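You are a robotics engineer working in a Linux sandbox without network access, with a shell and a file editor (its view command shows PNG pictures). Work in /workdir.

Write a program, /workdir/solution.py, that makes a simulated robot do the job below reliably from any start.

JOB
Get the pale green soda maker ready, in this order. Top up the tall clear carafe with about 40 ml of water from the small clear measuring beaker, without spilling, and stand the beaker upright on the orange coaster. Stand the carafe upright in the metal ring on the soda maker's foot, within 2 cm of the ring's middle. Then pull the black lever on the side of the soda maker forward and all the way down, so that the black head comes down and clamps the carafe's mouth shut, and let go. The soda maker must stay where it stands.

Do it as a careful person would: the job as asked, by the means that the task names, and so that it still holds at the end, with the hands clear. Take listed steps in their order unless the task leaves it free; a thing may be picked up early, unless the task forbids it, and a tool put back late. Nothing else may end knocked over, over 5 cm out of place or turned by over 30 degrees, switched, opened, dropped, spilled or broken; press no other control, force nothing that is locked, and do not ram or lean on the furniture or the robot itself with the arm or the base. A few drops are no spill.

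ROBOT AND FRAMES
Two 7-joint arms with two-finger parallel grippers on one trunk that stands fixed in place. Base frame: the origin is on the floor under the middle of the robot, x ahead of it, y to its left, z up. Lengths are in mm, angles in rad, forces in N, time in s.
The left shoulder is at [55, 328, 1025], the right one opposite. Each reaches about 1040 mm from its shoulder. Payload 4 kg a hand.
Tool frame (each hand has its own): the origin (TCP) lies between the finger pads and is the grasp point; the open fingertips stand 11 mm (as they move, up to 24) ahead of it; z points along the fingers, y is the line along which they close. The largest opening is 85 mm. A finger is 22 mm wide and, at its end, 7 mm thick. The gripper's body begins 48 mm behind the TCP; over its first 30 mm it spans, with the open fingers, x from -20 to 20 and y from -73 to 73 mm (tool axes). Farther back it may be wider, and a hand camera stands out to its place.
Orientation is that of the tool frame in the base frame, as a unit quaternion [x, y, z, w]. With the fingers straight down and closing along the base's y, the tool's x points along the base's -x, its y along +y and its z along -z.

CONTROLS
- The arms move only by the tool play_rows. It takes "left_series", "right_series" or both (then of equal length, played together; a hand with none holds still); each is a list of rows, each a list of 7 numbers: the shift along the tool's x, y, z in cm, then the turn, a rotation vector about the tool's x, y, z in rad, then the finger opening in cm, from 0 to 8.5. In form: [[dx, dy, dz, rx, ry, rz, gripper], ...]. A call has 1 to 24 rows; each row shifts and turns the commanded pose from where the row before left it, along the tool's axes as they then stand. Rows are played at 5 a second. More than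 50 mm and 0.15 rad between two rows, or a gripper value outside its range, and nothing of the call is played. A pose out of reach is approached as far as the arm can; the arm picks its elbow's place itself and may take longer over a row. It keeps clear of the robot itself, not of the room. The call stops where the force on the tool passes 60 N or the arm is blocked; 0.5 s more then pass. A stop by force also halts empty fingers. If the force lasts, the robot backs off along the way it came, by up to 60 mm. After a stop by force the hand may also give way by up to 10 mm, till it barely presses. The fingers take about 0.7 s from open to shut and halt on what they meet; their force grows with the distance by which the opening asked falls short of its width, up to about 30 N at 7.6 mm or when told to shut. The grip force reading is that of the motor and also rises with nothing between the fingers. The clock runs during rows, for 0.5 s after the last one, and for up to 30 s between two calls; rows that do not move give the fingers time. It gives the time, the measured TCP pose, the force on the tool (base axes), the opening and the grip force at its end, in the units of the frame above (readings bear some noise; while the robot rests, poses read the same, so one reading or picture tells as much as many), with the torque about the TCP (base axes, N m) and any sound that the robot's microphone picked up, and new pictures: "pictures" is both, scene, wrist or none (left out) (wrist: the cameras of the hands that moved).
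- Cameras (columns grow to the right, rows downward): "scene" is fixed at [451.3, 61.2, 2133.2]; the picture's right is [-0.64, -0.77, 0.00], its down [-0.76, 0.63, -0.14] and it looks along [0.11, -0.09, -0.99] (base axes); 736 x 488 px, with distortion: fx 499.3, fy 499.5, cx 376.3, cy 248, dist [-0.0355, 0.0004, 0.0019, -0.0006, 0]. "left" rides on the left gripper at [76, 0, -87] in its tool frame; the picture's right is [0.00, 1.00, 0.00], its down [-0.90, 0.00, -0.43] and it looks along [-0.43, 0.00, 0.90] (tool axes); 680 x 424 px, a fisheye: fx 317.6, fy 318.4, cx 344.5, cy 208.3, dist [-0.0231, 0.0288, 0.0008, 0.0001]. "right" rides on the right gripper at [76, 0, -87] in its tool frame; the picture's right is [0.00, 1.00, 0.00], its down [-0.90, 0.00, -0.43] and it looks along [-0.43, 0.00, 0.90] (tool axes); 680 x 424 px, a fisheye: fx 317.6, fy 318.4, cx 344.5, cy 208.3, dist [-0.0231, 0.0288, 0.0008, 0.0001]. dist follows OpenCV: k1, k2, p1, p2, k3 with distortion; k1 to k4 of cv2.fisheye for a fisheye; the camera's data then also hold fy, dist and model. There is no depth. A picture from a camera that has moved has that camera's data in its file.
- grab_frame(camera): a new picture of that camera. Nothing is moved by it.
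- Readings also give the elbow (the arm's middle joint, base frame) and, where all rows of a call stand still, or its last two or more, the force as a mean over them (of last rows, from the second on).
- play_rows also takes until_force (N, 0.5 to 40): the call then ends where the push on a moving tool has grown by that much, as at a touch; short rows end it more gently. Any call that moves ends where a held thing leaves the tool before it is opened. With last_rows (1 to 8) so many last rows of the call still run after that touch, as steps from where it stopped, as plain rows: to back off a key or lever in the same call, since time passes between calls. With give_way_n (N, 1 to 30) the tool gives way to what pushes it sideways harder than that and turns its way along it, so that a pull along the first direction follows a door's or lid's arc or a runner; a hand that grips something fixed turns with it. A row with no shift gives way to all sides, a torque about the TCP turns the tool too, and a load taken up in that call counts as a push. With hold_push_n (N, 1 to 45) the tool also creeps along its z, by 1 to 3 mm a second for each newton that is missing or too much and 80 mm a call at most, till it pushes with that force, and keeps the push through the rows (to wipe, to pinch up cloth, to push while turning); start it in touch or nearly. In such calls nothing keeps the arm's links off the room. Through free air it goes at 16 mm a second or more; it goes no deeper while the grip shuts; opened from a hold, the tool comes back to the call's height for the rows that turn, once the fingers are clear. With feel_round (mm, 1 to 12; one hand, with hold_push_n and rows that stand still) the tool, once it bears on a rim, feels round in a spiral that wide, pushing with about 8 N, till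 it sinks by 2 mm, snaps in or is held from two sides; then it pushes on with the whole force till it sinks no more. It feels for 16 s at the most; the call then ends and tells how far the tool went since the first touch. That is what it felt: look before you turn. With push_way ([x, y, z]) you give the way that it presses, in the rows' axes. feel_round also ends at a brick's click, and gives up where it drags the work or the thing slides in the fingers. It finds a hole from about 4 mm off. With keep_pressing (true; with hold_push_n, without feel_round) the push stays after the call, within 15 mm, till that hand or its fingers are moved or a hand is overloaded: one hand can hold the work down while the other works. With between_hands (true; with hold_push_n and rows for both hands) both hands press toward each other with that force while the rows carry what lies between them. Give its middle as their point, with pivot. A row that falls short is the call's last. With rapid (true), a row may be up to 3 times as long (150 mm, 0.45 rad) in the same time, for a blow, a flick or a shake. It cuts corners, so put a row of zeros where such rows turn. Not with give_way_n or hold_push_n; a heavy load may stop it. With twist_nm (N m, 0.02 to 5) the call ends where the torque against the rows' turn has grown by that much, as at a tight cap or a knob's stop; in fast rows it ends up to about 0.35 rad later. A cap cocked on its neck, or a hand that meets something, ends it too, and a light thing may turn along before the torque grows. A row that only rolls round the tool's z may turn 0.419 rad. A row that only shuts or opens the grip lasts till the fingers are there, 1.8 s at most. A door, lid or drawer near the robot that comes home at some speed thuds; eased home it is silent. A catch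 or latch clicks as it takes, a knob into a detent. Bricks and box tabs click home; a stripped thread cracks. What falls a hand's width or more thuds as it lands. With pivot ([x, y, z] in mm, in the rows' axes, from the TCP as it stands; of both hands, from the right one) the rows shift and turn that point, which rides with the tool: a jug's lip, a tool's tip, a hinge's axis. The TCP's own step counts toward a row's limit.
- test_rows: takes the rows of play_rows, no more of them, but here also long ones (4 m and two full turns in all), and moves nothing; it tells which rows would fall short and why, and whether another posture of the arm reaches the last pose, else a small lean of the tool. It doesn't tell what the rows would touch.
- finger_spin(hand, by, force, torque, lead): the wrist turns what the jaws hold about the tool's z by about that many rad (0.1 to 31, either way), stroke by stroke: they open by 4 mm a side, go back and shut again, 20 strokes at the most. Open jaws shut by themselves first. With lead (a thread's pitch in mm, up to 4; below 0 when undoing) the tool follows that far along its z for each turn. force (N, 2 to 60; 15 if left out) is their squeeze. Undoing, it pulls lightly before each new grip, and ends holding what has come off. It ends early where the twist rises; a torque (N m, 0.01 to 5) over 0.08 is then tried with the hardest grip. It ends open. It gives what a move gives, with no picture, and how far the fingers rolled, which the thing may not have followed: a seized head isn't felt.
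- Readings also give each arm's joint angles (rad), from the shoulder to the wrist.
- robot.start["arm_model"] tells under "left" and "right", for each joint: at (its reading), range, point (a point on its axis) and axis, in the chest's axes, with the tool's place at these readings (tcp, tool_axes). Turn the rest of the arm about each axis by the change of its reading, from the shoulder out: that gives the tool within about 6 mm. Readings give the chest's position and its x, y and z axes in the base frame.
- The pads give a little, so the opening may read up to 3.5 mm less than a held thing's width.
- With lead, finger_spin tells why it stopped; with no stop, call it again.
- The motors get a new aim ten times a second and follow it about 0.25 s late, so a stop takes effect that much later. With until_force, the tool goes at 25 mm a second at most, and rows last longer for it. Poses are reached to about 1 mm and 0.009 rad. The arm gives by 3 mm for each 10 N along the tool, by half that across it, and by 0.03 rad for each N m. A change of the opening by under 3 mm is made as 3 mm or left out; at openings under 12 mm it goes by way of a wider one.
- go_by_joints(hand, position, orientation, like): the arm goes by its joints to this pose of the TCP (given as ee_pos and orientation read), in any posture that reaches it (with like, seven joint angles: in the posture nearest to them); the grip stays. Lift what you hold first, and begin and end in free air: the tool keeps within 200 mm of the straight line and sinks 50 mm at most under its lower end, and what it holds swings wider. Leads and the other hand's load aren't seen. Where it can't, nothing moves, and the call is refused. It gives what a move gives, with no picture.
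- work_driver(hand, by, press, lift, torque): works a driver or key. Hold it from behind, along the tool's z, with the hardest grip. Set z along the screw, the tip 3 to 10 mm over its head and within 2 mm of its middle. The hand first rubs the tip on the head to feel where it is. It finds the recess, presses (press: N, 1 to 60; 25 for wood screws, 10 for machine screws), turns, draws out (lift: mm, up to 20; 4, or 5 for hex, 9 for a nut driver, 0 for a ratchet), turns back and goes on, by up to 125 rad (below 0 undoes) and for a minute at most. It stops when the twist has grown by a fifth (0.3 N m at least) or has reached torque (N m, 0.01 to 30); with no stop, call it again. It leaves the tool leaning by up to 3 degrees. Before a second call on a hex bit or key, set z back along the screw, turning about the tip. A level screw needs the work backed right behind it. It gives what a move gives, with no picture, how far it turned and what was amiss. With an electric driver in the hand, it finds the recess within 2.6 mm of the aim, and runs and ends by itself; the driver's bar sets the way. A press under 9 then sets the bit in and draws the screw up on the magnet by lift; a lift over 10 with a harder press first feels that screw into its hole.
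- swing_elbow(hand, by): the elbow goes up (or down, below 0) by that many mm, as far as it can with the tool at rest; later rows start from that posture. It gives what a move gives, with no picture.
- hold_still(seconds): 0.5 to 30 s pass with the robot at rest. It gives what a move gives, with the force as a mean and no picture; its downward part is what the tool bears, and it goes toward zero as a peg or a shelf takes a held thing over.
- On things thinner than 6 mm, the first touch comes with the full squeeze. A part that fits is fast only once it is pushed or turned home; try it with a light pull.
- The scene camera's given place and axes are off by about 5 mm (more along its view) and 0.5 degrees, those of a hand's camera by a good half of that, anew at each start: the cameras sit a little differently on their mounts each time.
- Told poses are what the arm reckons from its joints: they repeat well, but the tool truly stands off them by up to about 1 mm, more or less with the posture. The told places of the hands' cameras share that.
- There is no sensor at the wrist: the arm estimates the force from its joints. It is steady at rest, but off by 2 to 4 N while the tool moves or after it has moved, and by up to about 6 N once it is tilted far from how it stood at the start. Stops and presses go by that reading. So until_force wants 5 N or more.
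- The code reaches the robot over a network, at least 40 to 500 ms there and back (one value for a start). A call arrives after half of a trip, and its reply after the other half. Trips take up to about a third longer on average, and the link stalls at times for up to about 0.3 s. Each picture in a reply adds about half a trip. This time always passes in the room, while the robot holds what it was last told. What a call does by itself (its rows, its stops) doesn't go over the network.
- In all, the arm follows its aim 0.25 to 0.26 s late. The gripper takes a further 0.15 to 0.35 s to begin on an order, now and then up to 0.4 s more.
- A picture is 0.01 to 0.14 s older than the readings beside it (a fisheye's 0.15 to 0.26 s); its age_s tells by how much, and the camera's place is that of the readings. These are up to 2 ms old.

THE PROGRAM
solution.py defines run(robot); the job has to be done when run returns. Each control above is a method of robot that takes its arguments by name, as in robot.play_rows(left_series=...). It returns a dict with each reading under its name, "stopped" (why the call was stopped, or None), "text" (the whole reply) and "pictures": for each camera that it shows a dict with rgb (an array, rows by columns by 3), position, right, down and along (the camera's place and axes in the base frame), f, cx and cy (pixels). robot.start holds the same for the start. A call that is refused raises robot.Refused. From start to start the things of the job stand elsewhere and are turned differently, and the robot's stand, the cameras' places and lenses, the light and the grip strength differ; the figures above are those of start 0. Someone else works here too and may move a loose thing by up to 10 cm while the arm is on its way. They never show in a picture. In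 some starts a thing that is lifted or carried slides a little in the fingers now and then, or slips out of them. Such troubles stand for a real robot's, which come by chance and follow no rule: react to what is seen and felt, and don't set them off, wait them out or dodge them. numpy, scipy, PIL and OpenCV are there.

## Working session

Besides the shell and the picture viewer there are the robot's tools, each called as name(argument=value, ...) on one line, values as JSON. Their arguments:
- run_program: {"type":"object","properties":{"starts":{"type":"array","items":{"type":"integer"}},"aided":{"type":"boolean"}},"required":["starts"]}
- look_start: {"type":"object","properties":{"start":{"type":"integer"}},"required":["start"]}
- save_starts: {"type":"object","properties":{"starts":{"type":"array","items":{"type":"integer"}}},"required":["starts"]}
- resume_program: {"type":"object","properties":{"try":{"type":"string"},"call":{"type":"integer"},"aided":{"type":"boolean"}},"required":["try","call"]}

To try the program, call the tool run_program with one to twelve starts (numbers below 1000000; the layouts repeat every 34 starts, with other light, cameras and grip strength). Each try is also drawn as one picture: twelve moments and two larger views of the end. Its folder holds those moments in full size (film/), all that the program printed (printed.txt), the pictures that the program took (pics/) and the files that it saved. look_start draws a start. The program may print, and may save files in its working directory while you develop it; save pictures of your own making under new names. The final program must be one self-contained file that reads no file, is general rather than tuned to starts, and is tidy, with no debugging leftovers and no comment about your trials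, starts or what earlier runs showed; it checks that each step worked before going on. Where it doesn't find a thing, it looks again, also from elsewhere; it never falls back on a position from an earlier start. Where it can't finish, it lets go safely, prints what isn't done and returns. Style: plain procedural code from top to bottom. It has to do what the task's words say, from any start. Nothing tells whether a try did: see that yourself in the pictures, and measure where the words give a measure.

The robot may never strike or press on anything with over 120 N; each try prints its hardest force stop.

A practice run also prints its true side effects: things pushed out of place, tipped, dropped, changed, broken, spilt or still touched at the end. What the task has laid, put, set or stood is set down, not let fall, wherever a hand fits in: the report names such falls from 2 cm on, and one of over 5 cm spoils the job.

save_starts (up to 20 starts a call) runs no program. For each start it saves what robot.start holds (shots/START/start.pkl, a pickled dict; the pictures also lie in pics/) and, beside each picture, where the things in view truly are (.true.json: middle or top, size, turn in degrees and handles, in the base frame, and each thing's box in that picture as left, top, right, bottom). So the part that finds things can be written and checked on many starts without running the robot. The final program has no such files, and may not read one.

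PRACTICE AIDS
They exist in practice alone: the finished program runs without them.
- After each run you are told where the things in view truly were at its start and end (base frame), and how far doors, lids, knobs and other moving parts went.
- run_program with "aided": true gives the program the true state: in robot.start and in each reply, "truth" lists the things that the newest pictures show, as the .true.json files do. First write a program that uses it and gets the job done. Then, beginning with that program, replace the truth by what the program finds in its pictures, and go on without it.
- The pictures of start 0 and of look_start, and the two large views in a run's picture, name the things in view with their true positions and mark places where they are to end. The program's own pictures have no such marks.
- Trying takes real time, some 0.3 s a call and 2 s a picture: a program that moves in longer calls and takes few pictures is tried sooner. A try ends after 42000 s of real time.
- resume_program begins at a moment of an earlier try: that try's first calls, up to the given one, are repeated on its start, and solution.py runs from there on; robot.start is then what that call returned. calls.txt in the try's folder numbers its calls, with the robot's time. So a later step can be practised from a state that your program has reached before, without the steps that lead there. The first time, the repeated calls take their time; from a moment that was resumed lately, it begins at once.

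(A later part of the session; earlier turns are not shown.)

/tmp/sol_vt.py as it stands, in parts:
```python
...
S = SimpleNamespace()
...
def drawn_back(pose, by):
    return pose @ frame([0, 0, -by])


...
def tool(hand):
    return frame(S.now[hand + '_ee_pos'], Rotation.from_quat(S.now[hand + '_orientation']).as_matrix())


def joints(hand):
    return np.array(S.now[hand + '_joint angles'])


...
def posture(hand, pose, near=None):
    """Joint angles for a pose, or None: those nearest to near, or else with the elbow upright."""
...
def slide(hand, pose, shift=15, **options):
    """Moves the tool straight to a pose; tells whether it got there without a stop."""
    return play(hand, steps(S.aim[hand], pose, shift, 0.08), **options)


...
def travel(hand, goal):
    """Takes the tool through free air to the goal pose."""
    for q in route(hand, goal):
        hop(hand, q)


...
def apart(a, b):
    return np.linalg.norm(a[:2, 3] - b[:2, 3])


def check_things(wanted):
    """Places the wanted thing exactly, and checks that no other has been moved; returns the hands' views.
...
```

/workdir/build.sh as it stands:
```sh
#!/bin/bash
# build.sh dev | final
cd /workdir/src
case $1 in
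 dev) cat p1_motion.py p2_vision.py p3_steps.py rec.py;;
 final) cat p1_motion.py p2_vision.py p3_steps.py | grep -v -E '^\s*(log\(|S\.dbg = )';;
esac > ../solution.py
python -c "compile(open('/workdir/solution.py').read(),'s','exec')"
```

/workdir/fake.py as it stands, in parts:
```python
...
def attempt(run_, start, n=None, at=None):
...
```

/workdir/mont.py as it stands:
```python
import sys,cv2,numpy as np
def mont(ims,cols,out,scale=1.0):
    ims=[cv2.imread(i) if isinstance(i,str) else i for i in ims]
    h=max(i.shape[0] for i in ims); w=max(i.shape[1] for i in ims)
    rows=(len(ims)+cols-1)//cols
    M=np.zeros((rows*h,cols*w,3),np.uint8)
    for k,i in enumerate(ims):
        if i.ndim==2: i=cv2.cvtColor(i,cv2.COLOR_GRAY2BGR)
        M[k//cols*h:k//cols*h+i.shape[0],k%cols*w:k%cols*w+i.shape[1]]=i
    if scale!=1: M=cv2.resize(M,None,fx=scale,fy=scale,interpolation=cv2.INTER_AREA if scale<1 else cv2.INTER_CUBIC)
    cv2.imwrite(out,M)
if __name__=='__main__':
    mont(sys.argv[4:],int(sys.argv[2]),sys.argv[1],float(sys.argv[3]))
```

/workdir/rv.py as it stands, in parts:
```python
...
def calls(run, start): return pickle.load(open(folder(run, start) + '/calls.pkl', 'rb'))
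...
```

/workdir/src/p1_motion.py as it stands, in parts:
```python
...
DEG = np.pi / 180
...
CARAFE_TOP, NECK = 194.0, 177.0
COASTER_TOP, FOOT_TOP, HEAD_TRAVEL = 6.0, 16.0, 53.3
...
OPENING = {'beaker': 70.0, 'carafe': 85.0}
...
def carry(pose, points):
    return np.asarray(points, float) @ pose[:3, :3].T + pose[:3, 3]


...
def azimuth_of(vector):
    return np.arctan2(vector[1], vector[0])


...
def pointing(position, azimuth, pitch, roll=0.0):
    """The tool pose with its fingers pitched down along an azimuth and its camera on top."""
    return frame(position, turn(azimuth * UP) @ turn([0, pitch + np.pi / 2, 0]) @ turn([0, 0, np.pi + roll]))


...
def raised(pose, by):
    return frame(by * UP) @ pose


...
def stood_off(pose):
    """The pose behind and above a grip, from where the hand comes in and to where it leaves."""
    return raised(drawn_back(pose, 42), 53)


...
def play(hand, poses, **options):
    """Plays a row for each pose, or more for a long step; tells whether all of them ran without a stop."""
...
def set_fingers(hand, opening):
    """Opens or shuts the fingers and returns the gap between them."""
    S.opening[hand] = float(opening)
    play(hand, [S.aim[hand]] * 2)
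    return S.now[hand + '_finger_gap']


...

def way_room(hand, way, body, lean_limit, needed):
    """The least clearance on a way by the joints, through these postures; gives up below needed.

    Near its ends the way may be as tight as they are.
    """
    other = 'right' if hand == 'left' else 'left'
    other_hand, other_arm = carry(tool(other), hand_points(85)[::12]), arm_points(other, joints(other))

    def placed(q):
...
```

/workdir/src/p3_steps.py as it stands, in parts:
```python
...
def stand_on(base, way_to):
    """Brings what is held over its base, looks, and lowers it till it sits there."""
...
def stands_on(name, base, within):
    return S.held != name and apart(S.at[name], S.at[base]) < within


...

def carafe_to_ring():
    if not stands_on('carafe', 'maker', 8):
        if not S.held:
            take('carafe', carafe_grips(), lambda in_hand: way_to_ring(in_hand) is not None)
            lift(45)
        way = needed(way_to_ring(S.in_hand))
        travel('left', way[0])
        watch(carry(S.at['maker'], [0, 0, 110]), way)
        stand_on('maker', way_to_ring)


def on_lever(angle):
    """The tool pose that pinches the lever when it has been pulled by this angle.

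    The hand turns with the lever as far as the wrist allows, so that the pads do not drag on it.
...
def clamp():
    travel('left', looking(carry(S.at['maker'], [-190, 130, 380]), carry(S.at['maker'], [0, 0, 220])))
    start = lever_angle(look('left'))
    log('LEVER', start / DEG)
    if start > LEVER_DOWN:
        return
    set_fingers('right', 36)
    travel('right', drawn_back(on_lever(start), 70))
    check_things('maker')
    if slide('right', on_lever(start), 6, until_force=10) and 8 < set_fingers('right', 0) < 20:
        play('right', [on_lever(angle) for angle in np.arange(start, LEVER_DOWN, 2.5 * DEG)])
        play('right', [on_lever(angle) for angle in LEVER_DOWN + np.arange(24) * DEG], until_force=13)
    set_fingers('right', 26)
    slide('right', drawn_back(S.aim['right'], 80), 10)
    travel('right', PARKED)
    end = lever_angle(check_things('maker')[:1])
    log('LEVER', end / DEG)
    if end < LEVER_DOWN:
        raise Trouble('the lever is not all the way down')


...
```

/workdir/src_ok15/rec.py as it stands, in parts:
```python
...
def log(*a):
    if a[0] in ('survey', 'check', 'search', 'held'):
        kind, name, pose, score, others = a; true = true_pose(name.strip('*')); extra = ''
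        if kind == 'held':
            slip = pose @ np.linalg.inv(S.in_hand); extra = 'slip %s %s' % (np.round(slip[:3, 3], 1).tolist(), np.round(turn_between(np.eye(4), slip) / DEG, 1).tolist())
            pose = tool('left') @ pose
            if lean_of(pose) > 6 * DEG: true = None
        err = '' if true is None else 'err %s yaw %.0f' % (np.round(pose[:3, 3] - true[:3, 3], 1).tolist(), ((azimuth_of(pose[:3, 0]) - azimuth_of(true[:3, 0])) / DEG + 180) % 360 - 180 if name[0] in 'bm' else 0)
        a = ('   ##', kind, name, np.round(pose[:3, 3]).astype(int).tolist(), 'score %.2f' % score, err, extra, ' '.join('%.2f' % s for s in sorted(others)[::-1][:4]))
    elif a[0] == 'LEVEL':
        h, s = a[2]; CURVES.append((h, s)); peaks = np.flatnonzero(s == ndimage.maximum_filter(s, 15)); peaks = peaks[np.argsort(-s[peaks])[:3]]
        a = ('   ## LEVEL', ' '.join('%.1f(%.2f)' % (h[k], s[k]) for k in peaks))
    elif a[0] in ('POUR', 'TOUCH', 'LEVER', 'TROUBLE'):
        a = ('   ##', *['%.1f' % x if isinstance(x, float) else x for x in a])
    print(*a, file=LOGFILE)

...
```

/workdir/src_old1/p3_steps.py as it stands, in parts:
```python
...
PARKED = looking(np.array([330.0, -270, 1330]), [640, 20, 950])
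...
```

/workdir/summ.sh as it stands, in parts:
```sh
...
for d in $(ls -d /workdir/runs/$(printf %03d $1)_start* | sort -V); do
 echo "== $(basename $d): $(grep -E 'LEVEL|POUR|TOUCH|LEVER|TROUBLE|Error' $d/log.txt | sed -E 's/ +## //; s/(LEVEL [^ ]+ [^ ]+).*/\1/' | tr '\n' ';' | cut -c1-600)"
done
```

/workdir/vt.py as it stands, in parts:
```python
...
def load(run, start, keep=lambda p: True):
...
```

```bash
cd /workdir && export OMP_NUM_THREADS=1 OPENBLAS_NUM_THREADS=1 && python - <<'EOF'
def sub(f,a,b):
    s=open(f).read(); assert s.count(a)==1,(f,a,s.count(a)); open(f,'w').write(s.replace(a,b))
p3='src/p3_steps.py'
sub(p3,"""    slide('right', drawn_back(S.aim['right'], 80), 10)
    travel('right', PARKED)
""","""    slide('right', drawn_back(S.aim['right'], 100), 10)
""")
EOF
cat > t_x.py <<'EOF'
import fake, vt, builtins, traceback
from vt import *
G=vars(vt); old=G['route']; oldw=G['way_room']; N=[0,0]
def wr(*a):
    N[0]+=1; r=oldw(*a); N[1]=max(N[1],r); return r
def route_(hand,goal):
    N[:]=0,-99
    try: return old(hand,goal)
    finally:
        if N[0]>15 or 'clamp' in [f.name for f in traceback.extract_stack()]: builtins.print('   ',N[0],'%.0f'%N[1],traceback.extract_stack()[-3].name,hand,tool(hand)[:3,3].round(),joints(hand).round(1),'->',goal[:3,3].round(),posture(hand,goal).round(1))
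G['route']=route_; G['way_room']=wr
for a in sys.argv[1:]: builtins.print(a, fake.attempt(*map(int, a.replace(':', '_').split('_')))[-100:])
EOF
python t_x.py 13_0:0 13_0:24 13_18:26 > /tmp/a.txt & python t_x.py 13_9:1 13_1:4 13_12:2 >/tmp/b.txt; wait; cat /tmp/a.txt /tmp/b.txt
```

```text
    44 34 take left [ 397.  293. 1234.] [-0.9 -0.3  0.   2.1 -1.2  1.5  1.9] -> [ 505.  155. 1054.] [ 0.4  0.4  0.   1.3 -0.   1.4 -2.4]
    32 29 gauge right [ 397. -228. 1236.] [-0.6 -0.3  0.   2.2 -1.3  1.4  1.8] -> [ 398.  133. 1147.] [ 1.1  0.3  0.   2.4 -0.3 -1.1  0.1]
    54 21 gauge right [ 398.  133. 1147.] [ 1.1  0.3  0.   2.4 -0.3 -1.1  0.1] -> [ 397. -228. 1236.] [-0.6 -0.3  0.   2.2 -1.3  1.4  1.8]
    32 29 gauge right [ 397. -228. 1236.] [-0.6 -0.3  0.   2.2 -1.3  1.4  1.8] -> [ 398.  133. 1147.] [ 1.1  0.3  0.   2.4 -0.3 -1.1  0.1]
    54 21 gauge right [ 398.  133. 1147.] [ 1.1  0.3  0.   2.4 -0.3 -1.1  0.1] -> [ 397. -228. 1236.] [-0.6 -0.3  0.   2.2 -1.3  1.4  1.8]
    180 8 take left [ 797.  125. 1047.] [ 0.3  0.9  0.   0.6  0.1  1.2 -0.3] -> [ 428.   46. 1146.] [ 1.3  0.2 -0.   2.3 -1.4 -1.3  0.6]
    1 inf clamp left [ 671.  -36. 1153.] [ 0.5  0.4 -0.   1.9  0.2 -0.6 -0.2] -> [ 576.   29. 1201.] [ 0.4  0.1 -0.   2.1  0.3 -0.5 -0.2]
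    26 32 clamp right [ 545. -152. 1134.] [ 0.1  0.   0.   2.4  0.7 -0.7 -0.4] -> [ 650. -116. 1333.] [ 0.6  0.1  0.   1.5  1.   0.7 -1.1]
13_0:0 pasta [71, 255, 1130] map-1 beaker_to_coaster>stand_on>let_go: b az166 p90 | b az166 p64 | c az-5 p8
    17 44 take left [ 397.  293. 1234.] [-0.9 -0.3  0.   2.1 -1.2  1.5  1.9] -> [ 549.  123. 1053.] [ 0.3  0.4  0.   1.3 -0.1  1.2 -2.5]
    23 23 gauge right [ 397. -228. 1236.] [-0.6 -0.3  0.   2.2 -1.3  1.4  1.8] -> [ 398.  133. 1147.] [ 1.1  0.3  0.   2.4 -0.3 -1.1  0.1]
    32 inf gauge right [ 398.  133. 1147.] [ 1.1  0.3  0.   2.4 -0.3 -1.1  0.1] -> [ 397. -228. 1236.] [-0.6 -0.3  0.   2.2 -1.3  1.4  1.8]
    23 23 gauge right [ 397. -228. 1236.] [-0.6 -0.3  0.   2.2 -1.3  1.4  1.8] -> [ 398.  133. 1147.] [ 1.1  0.3  0.   2.4 -0.3 -1.1  0.1]
    32 inf gauge right [ 398.  133. 1147.] [ 1.1  0.3  0.   2.4 -0.3 -1.1  0.1] -> [ 397. -228. 1236.] [-0.6 -0.3  0.   2.2 -1.3  1.4  1.8]
    16 inf put_aside left [ 470.  210. 1204.] [ 0.1  0.3  0.   1.  -0.2  1.9 -1.4] -> [ 598.  156. 1053.] [0.3 0.9 0.  0.5 0.  2.  0.2]
    52 21 take left [ 830.  124. 1043.] [ 0.3  0.8  0.   0.9  0.1  0.8 -0.2] -> [ 494.   40. 1146.] [ 0.9  0.1  0.   2.4 -0.7 -0.9  0.4]
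    45 inf watch right [ 397. -228. 1236.] [-0.6 -0.3  0.   2.2 -1.3  1.4  1.8] -> [ 545. -102. 1135.] [ 0.3  0.1 -0.   2.3  0.3 -0.6 -0.2]
    1 inf clamp left [ 671.   14. 1153.] [ 0.3  0.4 -0.   1.9  0.4 -0.7 -0.3] -> [ 576.   79. 1201.] [ 0.3  0.1 -0.   2.2  0.6 -0.6 -0.5]
    31 31 clamp right [ 545. -102. 1134.] [ 0.3  0.1 -0.   2.3  0.3 -0.6 -0.2] -> [ 650.  -66. 1333.] [ 0.8  0.2  0.1  1.4  1.   0.8 -1.2]
13_0:24 , 39, 27] handle [-173, -5, 961] map21 carafe_to_ring>travel: b az152 p78 | b az180 p52 | c az-20 p8
    44 inf take left [ 397.  293. 1234.] [-0.9 -0.3  0.   2.1 -1.2  1.5  1.9] -> [ 541.  182. 1054.] [ 0.3  0.5 -0.   1.2  0.   1.5  1.7]
    23 36 gauge right [ 397. -228. 1236.] [-0.6 -0.3  0.   2.2 -1.3  1.4  1.8] -> [ 398.  133. 1147.] [ 1.1  0.3  0.   2.4 -0.3 -1.1  0.1]
    24 29 gauge right [ 398.  133. 1147.] [ 1.1  0.3  0.   2.4 -0.3 -1.1  0.1] -> [ 397. -228. 1236.] [-0.6 -0.3  0.   2.2 -1.3  1.4  1.8]
    23 36 gauge right [ 397. -228. 1236.] [-0.6 -0.3  0.   2.2 -1.3  1.4  1.8] -> [ 398.  133. 1147.] [ 1.1  0.3  0.   2.4 -0.3 -1.1  0.1]
    24 29 gauge right [ 398.  133. 1147.] [ 1.1  0.3  0.   2.4 -0.3 -1.1  0.1] -> [ 397. -228. 1236.] [-0.6 -0.3  0.   2.2 -1.3  1.4  1.8]
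    43 inf take left [ 674.  125. 1043.] [ 0.5  0.4  0.   1.5  0.4  0.6 -0.7] -> [ 515.   -9. 1146.] [ 1.   0.2  0.   2.3 -0.8 -0.9  0.5]
    127 35 watch right [ 397. -228. 1236.] [-0.6 -0.3  0.   2.2 -1.3  1.4  1.8] -> [ 563. -179. 1135.] [-0.2  0.1 -0.   2.2  1.2 -0.9 -0.7]
    1 inf clamp left [ 671.  -36. 1153.] [ 0.5  0.4 -0.   1.9  0.2 -0.6 -0.2] -> [ 576.   29. 1201.] [ 0.4  0.1 -0.   2.1  0.3 -0.5 -0.2]
    27 32 clamp right [ 563. -179. 1134.] [-0.2  0.1 -0.   2.2  1.2 -0.9 -0.7] -> [ 650. -116. 1333.] [ 0.6  0.1  0.   1.5  1.   0.7 -1.1]
13_18:26 ta [-47, 255, 1044] map-1 beaker_to_coaster>stand_on>let_go: b az-180 p90 | b az180 p52 | c az-20 p8
    17 29 gauge right [ 397. -228. 1236.] [-0.6 -0.3  0.   2.2 -1.3  1.4  1.8] -> [ 398.  133. 1147.] [ 1.1  0.3  0.   2.4 -0.3 -1.1  0.1]
    17 29 gauge right [ 397. -228. 1236.] [-0.6 -0.3  0.   2.2 -1.3  1.4  1.8] -> [ 398.  133. 1147.] [ 1.1  0.3  0.   2.4 -0.3 -1.1  0.1]
    90 27 beaker_to_coaster left [549. 150. 984.] [ 0.6  0.3  0.1  2.   0.8  0.4 -1.2] -> [ 754.  102. 1040.] [ 0.5  0.6  0.1  1.2  0.3  0.7 -0.6]
    31 25 take left [ 783.  102. 1043.] [ 0.4  0.7  0.   1.1  0.3  0.8 -0.6] -> [ 537.   39. 1146.] [ 0.8  0.2  0.   2.3 -0.6 -0.9  0.3]
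    32 46 watch right [ 397. -228. 1236.] [-0.6 -0.3  0.   2.2 -1.3  1.4  1.8] -> [ 595. -152. 1135.] [ 0.1  0.1 -0.   2.2  0.7 -0.7 -0.5]
    1 inf clamp left [ 721.  -36. 1154.] [ 0.4  0.5 -0.   1.7  0.3 -0.6 -0.2] -> [ 626.   29. 1201.] [ 0.4  0.2 -0.   2.   0.4 -0.5 -0.3]
    24 37 clamp right [ 595. -152. 1134.] [ 0.1  0.1 -0.   2.2  0.7 -0.7 -0.5] -> [ 700. -116. 1333.] [ 0.6  0.2  0.1  1.3  0.9  0.6 -1. ]
13_9:1 8, -21] dish [-215, 293, 980] map29 top_up>take_beaker>take: b az-140 p90 | b az180 p52 | c az-20 p8
    27 23 take left [ 397.  293. 1234.] [-0.9 -0.3  0.   2.1 -1.2  1.5  1.9] -> [ 620.  170. 1054.] [ 0.3  0.7  0.   0.8 -0.   1.6 -1. ]
    50 22 take left [ 659.  130. 1046.] [ 0.3  0.9  0.   0.5 -0.   1.8 -0.6] -> [ 644.  151. 1045.] [ 0.   0.4 -0.1  1.5 -0.6  0.8  1.2]
    26 inf beaker_to_coaster left [660. 130. 984.] [ 0.   0.5 -0.1  1.6 -0.7  0.7  1.3] -> [ 826.  130. 1040.] [ 0.3  0.8  0.   0.9  0.2  0.8 -0.4]
    31 27 take left [ 855.  130. 1043.] [ 0.3  0.9  0.   0.7  0.2  0.9 -0.4] -> [ 532.   71. 1146.] [ 0.7  0.1  0.   2.4 -0.5 -0.8  0.3]
    88 19 watch right [ 397. -228. 1236.] [-0.6 -0.3  0.   2.2 -1.3  1.4  1.8] -> [ 645. -152. 1135.] [ 0.1  0.2 -0.   2.1  0.8 -0.6 -0.5]
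    1 inf clamp left [ 771.  -36. 1154.] [ 0.4  0.6 -0.1  1.6  0.4 -0.5 -0.3] -> [ 676.   29. 1201.] [ 0.3  0.3 -0.   1.9  0.6 -0.5 -0.4]
    28 24 clamp right [ 645. -153. 1134.] [ 0.1  0.2 -0.   2.1  0.8 -0.6 -0.5] -> [ 750. -116. 1333.] [ 0.5  0.3  0.1  1.2  0.8  0.6 -0.9]
13_1:4 19] map19 beaker_to_coaster>stand_on>let_go: b az-140 p90 | b az152 p52 | c az-20 p8 | jump 0.54 run
    17 27 gauge right [ 397. -228. 1236.] [-0.6 -0.3  0.   2.2 -1.3  1.4  1.8] -> [ 398.  133. 1147.] [ 1.1  0.3  0.   2.4 -0.3 -1.1  0.1]
    17 27 gauge right [ 397. -228. 1236.] [-0.6 -0.3  0.   2.2 -1.3  1.4  1.8] -> [ 398.  133. 1147.] [ 1.1  0.3  0.   2.4 -0.3 -1.1  0.1]
    56 21 beaker_to_coaster left [549. 170. 984.] [ 0.7  0.3  0.1  2.2  1.7  0.5 -2.2] -> [ 723.  126. 1040.] [ 0.6  0.5  0.2  1.6  0.8  0.3 -1.1]
    64 21 take left [ 746.  126. 1037.] [ 0.5  0.5  0.2  1.5  0.8  0.4 -1.1] -> [ 529.   56. 1146.] [ 0.8  0.1  0.   2.4 -0.5 -0.9  0.3]
    32 40 watch right [ 397. -228. 1236.] [-0.6 -0.3  0.   2.2 -1.3  1.4  1.8] -> [ 595. -152. 1135.] [ 0.1  0.1 -0.   2.2  0.7 -0.7 -0.5]
    1 inf clamp left [ 721.  -36. 1154.] [ 0.4  0.5 -0.   1.7  0.3 -0.6 -0.2] -> [ 626.   29. 1201.] [ 0.4  0.2 -0.   2.   0.4 -0.5 -0.3]
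    24 37 clamp right [ 595. -152. 1134.] [ 0.1  0.1 -0.   2.2  0.7 -0.7 -0.5] -> [ 700. -116. 1333.] [ 0.6  0.2  0.1  1.3  0.9  0.6 -1. ]
13_12:2 0, -21] pasta [-59, 257, 1071] map19 beaker_to_coaster>travel: b az140 p90 | b az28 p40 | c az-20 p8
```

```bash
cd /workdir && ./build.sh dev && for d in runs/013_start0 runs/013_start18 runs/010_start0 runs/010_start24 runs/015_start4; do echo $d; grep -E 'clamp' $d/log.txt | grep -E ' r \[' | tail -6 | cut -c1-170; done; python -c "
import pickle;s=pickle.load(open('shots/0/start.pkl','rb'));print(s['arm_model']['right']['range'])"
```

```text
runs/013_start0
runs/013_start18
runs/010_start0
122 t264.2 clamp>play  r [651.3, -116.3, 1271.5] q[0.8, 0.5, 0.2, 2.0, 2.6, 1.5, -2.9] F[8.8, 5.1, 8.2] gap 13.6
124 t266.1 clamp>play  r [645.4, -116.2, 1260.3] q[0.8, 0.5, 0.2, 2.1, 2.6, 1.5, -2.9] F[6.9, 3.5, 10.6] gap 13.6
126 t267.9 clamp>play  r [641.3, -116.3, 1247.5] q[0.8, 0.5, 0.2, 2.1, 2.6, 1.5, -2.9] F[4.9, 3.3, 10.7] gap 13.6
128 t271.8 clamp>play  r [640.1, -116.3, 1239.7] q[0.8, 0.6, 0.2, 2.1, 2.6, 1.6, -3.0] F[4.1, 4.4, 5.2] gap 13.6
130 t273.7 clamp>set_fingers>play  r [639.4, -115.6, 1239.3] q[0.8, 0.5, 0.2, 2.1, 2.6, 1.5, -2.9] F[3.7, 3.8, 3.7] gap 26.0
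131 t276.2 clamp>slide>play  r [566.2, -115.6, 1206.1] q[0.8, 0.6, 0.1, 2.3, 2.4, 1.8, -3.0] F[3.7, 3.7, 2.1] gap 26.0
runs/010_start24
runs/015_start4
206 t481.9 clamp>set_fingers>play  r [812.5, -116.3, 1310.3] q[0.5, 0.5, 0.1, 1.1, 0.8, 0.5, -0.9] F[0.5, -3.9, 0.4] gap 13.6
207 t488.1 clamp>play  r [751.4, -116.4, 1275.1] q[0.7, 0.6, 0.3, 1.8, 2.6, 1.3, -3.0] F[7.5, 0.9, 10.1] gap 13.6
208 t490.6 clamp>play  r [742.2, -118.4, 1269.8] q[0.7, 0.7, 0.3, 1.8, 2.6, 1.3, -3.0] F[14.3, 1.5, 28.6] gap 13.6
209 t492.6 clamp>play  r [737.7, -116.4, 1240.0] q[0.7, 0.7, 0.3, 1.8, 2.6, 1.3, -3.0] F[-0.3, -1.2, 4.4] gap 14.0
210 t494.8 clamp>set_fingers>play  r [737.7, -116.4, 1239.9] q[0.7, 0.7, 0.3, 1.8, 2.6, 1.3, -3.0] F[3.0, 0.7, 3.3] gap 26.0
211 t497.2 clamp>slide>play  r [666.8, -114.7, 1206.9] q[0.7, 0.6, 0.2, 2.0, 2.6, 1.5, -3.0] F[3.0, 1.0, 2.9] gap 26.0
[[-3.05433, 3.05433], [-2.19911, 2.19911], [-3.05433, 3.05433], [0.03491, 2.53073], [-3.05433, 3.05433], [-2.04204, 2.04204], [-3.05433, 3.05433]]
```

```bash
cd /workdir && python - <<'EOF'
import rv, numpy as np
C=rv.calls(15,4)
for c in C[206:212]:
    r=c['reply']; print(c['n'],len(c['args'].get('right_series',[])),r['stopped'],r['right_ee_pos'],r['right_orientation'],r['right_joint angles'],r['right_moment']); print([l for l in r['text'].split('\n') if not l.startswith(('left','right','chest','truth','time'))][:3])
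    print(np.round(np.array(c['args'].get('right_series',[[0]*7]))[:,:6].sum(0),2))
EOF
```

```text
206 2 None [812.5, -116.3, 1310.3] [0.81, -0.003, 0.586, 0.001] [0.499, 0.473, 0.113, 1.073, 0.789, 0.525, -0.902] [0.19, 0.05, -0.02]
[]
[ 0.  0.  0.  0. -0. -0.]
207 24 None [751.4, -116.4, 1275.1] [0.525, -0.001, 0.851, 0.0] [0.688, 0.646, 0.323, 1.752, 2.649, 1.265, -2.969] [0.35, -0.24, -0.34]
[]
[-3.25  0.   -7.01 -0.    0.75  0.  ]
208 8 None [742.2, -118.4, 1269.8] [0.514, -0.005, 0.858, 0.002] [0.689, 0.661, 0.314, 1.778, 2.641, 1.333, -2.983] [0.13, -0.66, -0.35]
[]
[-1.85  0.   -1.88  0.    0.    0.  ]
209 24 stopped in row 1 (right hand): the force on the tool changed by as much as was asked; the commanded pose now lies on the row's line, as far along as the tool got [737.7, -116.4, 1240.0] [0.537, -0.004, 0.844, 0.002] [0.679, 0.672, 0.272, 1.822, 2.628, 1.346, -2.976] [0.29, 0.43, -0.09]
["stopped in row 1 (right hand): the force on the tool changed by as much as was asked; the commanded pose now lies on the row's line, as far along as the tool got"]
[-5.04 -0.29 -2.57  0.01 -0.05 -0.  ]
210 2 None [737.7, -116.4, 1239.9] [0.537, -0.004, 0.844, 0.002] [0.681, 0.672, 0.272, 1.822, 2.628, 1.346, -2.976] [0.37, 0.34, 0.1]
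[]
[0. 0. 0. 0. 0. 0.]
211 8 None [666.8, -114.7, 1206.9] [0.542, -0.001, 0.841, 0.003] [0.745, 0.648, 0.223, 2.049, 2.567, 1.539, -3.002] [0.23, 0.14, -0.05]
[]
[-0. -0. -8.  0.  0.  0.]
```

```bash
cd /workdir && for d in runs/009* runs/01[0-3]*; do if grep -q 'clamp>play' $d/log.txt 2>/dev/null; then echo "$d: $(grep -E 'clamp>play' $d/log.txt | sed -E 's/.* r \[[^,]+, [^,]+, ([^]]+)\].*F\[([^,]+), ([^,]+), ([^]]+)\].*/\1:\2,\4/' | tr '\n' ' ')"; fi; done
```

```text
runs/009_start2: 1307.9:7.5,-4.3 1303.6:4.3,-3.1 1297.3:5.7,-4.5 1288.8:3.0,-4.0 1282.2:9.9,-1.0 1274.1:9.6,2.1 1263.0:8.8,4.0 1252.8:6.6,5.2 1239.5:4.4,9.7 
runs/009_start5: 1307.6:2.0,1.2 1303.9:3.4,3.2 1297.7:1.8,2.2 1289.3:1.6,3.7 1281.4:5.3,6.6 1271.3:6.9,8.3 1260.4:2.5,10.1 1248.4:3.7,10.6 1240.8:2.1,5.2 
runs/009_start8: 1307.6:2.6,0.8 1303.6:0.2,1.3 1297.0:-1.4,2.5 1288.2:0.1,2.3 1282.3:5.7,5.5 1274.3:7.7,7.5 1264.5:5.5,9.0 1254.3:2.0,9.1 1240.8:-4.5,11.2 
runs/010_start0: 1308.0:5.0,0.9 1303.9:6.1,3.2 1297.8:5.0,2.0 1289.5:4.6,5.6 1281.4:8.8,8.4 1271.5:8.8,8.2 1260.3:6.9,10.6 1247.5:4.9,10.7 1239.7:4.1,5.2 
runs/010_start14: 1307.5:4.5,-4.3 1303.7:5.1,-4.8 1297.3:5.4,-2.9 1289.0:4.2,-3.0 1281.9:8.5,-0.3 1272.4:8.6,0.6 1261.3:6.7,3.2 1250.4:5.5,3.8 1240.3:1.5,-1.9 
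runs/010_start16: 1308.0:3.9,2.9 1304.7:2.4,3.0 1298.5:-2.4,2.8 1289.9:-1.5,3.5 1281.5:1.0,7.0 1270.3:-0.8,6.1 1258.2:-0.6,6.4 1245.8:-0.9,8.1 1240.6:-1.8,2.9 
runs/010_start23: 1308.1:-0.8,-1.4 1304.4:1.2,0.2 1297.6:-0.3,1.6 1289.3:-2.0,0.7 1281.8:3.6,4.4 1271.4:4.7,4.9 1259.9:1.4,5.3 1248.4:1.3,5.9 1238.9:0.7,1.8 
runs/010_start3: 1307.6:7.4,-3.1 1304.0:9.3,-2.1 1298.0:10.0,-2.5 1289.6:8.8,-3.7 1281.8:14.1,0.8 1272.0:14.3,2.3 1260.4:13.4,3.0 1248.9:13.0,3.4 1241.1:11.9,-1.7 
runs/010_start4: 1307.5:4.4,-0.8 1304.3:1.5,1.6 1298.3:1.6,2.5 1289.2:2.0,3.0 1282.5:7.1,8.7 1271.8:6.2,10.5 1260.4:4.9,10.8 1248.1:3.6,12.1 1240.6:2.4,5.2 
```

```bash
cd /workdir && export OMP_NUM_THREADS=1 OPENBLAS_NUM_THREADS=1 && python - <<'EOF'
def sub(f,a,b):
    s=open(f).read(); assert s.count(a)==1,(f,a,s.count(a)); open(f,'w').write(s.replace(a,b))
p1,p3='src/p1_motion.py','src/p3_steps.py'
sub(p3,'''def carafe_to_ring():
''','''def centre_carafe():
    """Shifts the carafe that was just let go to the very middle of the ring, as the head fits closely over its mouth."""
    there, middle = (pointing(carry(S.at[name], [0, 0, height]), azimuth_of(S.aim['left'][:3, 2]), 8 * DEG)
                     for name, height in (('carafe', NECK), ('maker', FOOT_TOP + NECK)))
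    if slide('left', there, 6, until_force=8) and 45 < set_fingers('left', 0) < 60:
        play('left', [raised(there, 3), raised(middle, 3), raised(middle, 1), middle])
    set_fingers('left', OPENING['carafe'])
    slide('left', stood_off(S.aim['left']), 12)
    check_things('carafe')


def carafe_to_ring():
''')
sub(p3,'''        stand_on('maker', way_to_ring)
''','''        stand_on('maker', way_to_ring)
        log('MISS', apart(S.at['carafe'], S.at['maker']))
        if not stands_on('carafe', 'maker', 1.2):
            centre_carafe()
            log('MISS', apart(S.at['carafe'], S.at['maker']))
''')
sub('src/rec.py',"('POUR', 'TOUCH', 'LEVER', 'TROUBLE')","('POUR', 'TOUCH', 'LEVER', 'TROUBLE', 'MISS')")
sub('summ.sh',"LEVEL|POUR|TOUCH","LEVEL|POUR|MISS|TOUCH")
EOF
./build.sh dev && python fake.py 13_0:0 13_9:1
```

```text
13_0:0 14s 61 hops, least 22 l [17, -70, -84] pasta [71, 255, 1130] map-1 beaker_to_coaster>stand_on>let_go: b az166 p90 | b az166 p64 | c az-5 p8
13_9:1 9s 51 hops, least 35 l [17, -68, -21] dish [-215, 293, 980] map29 top_up>take_beaker>take: b az-140 p90 | b az180 p52 | c az-20 p8
```

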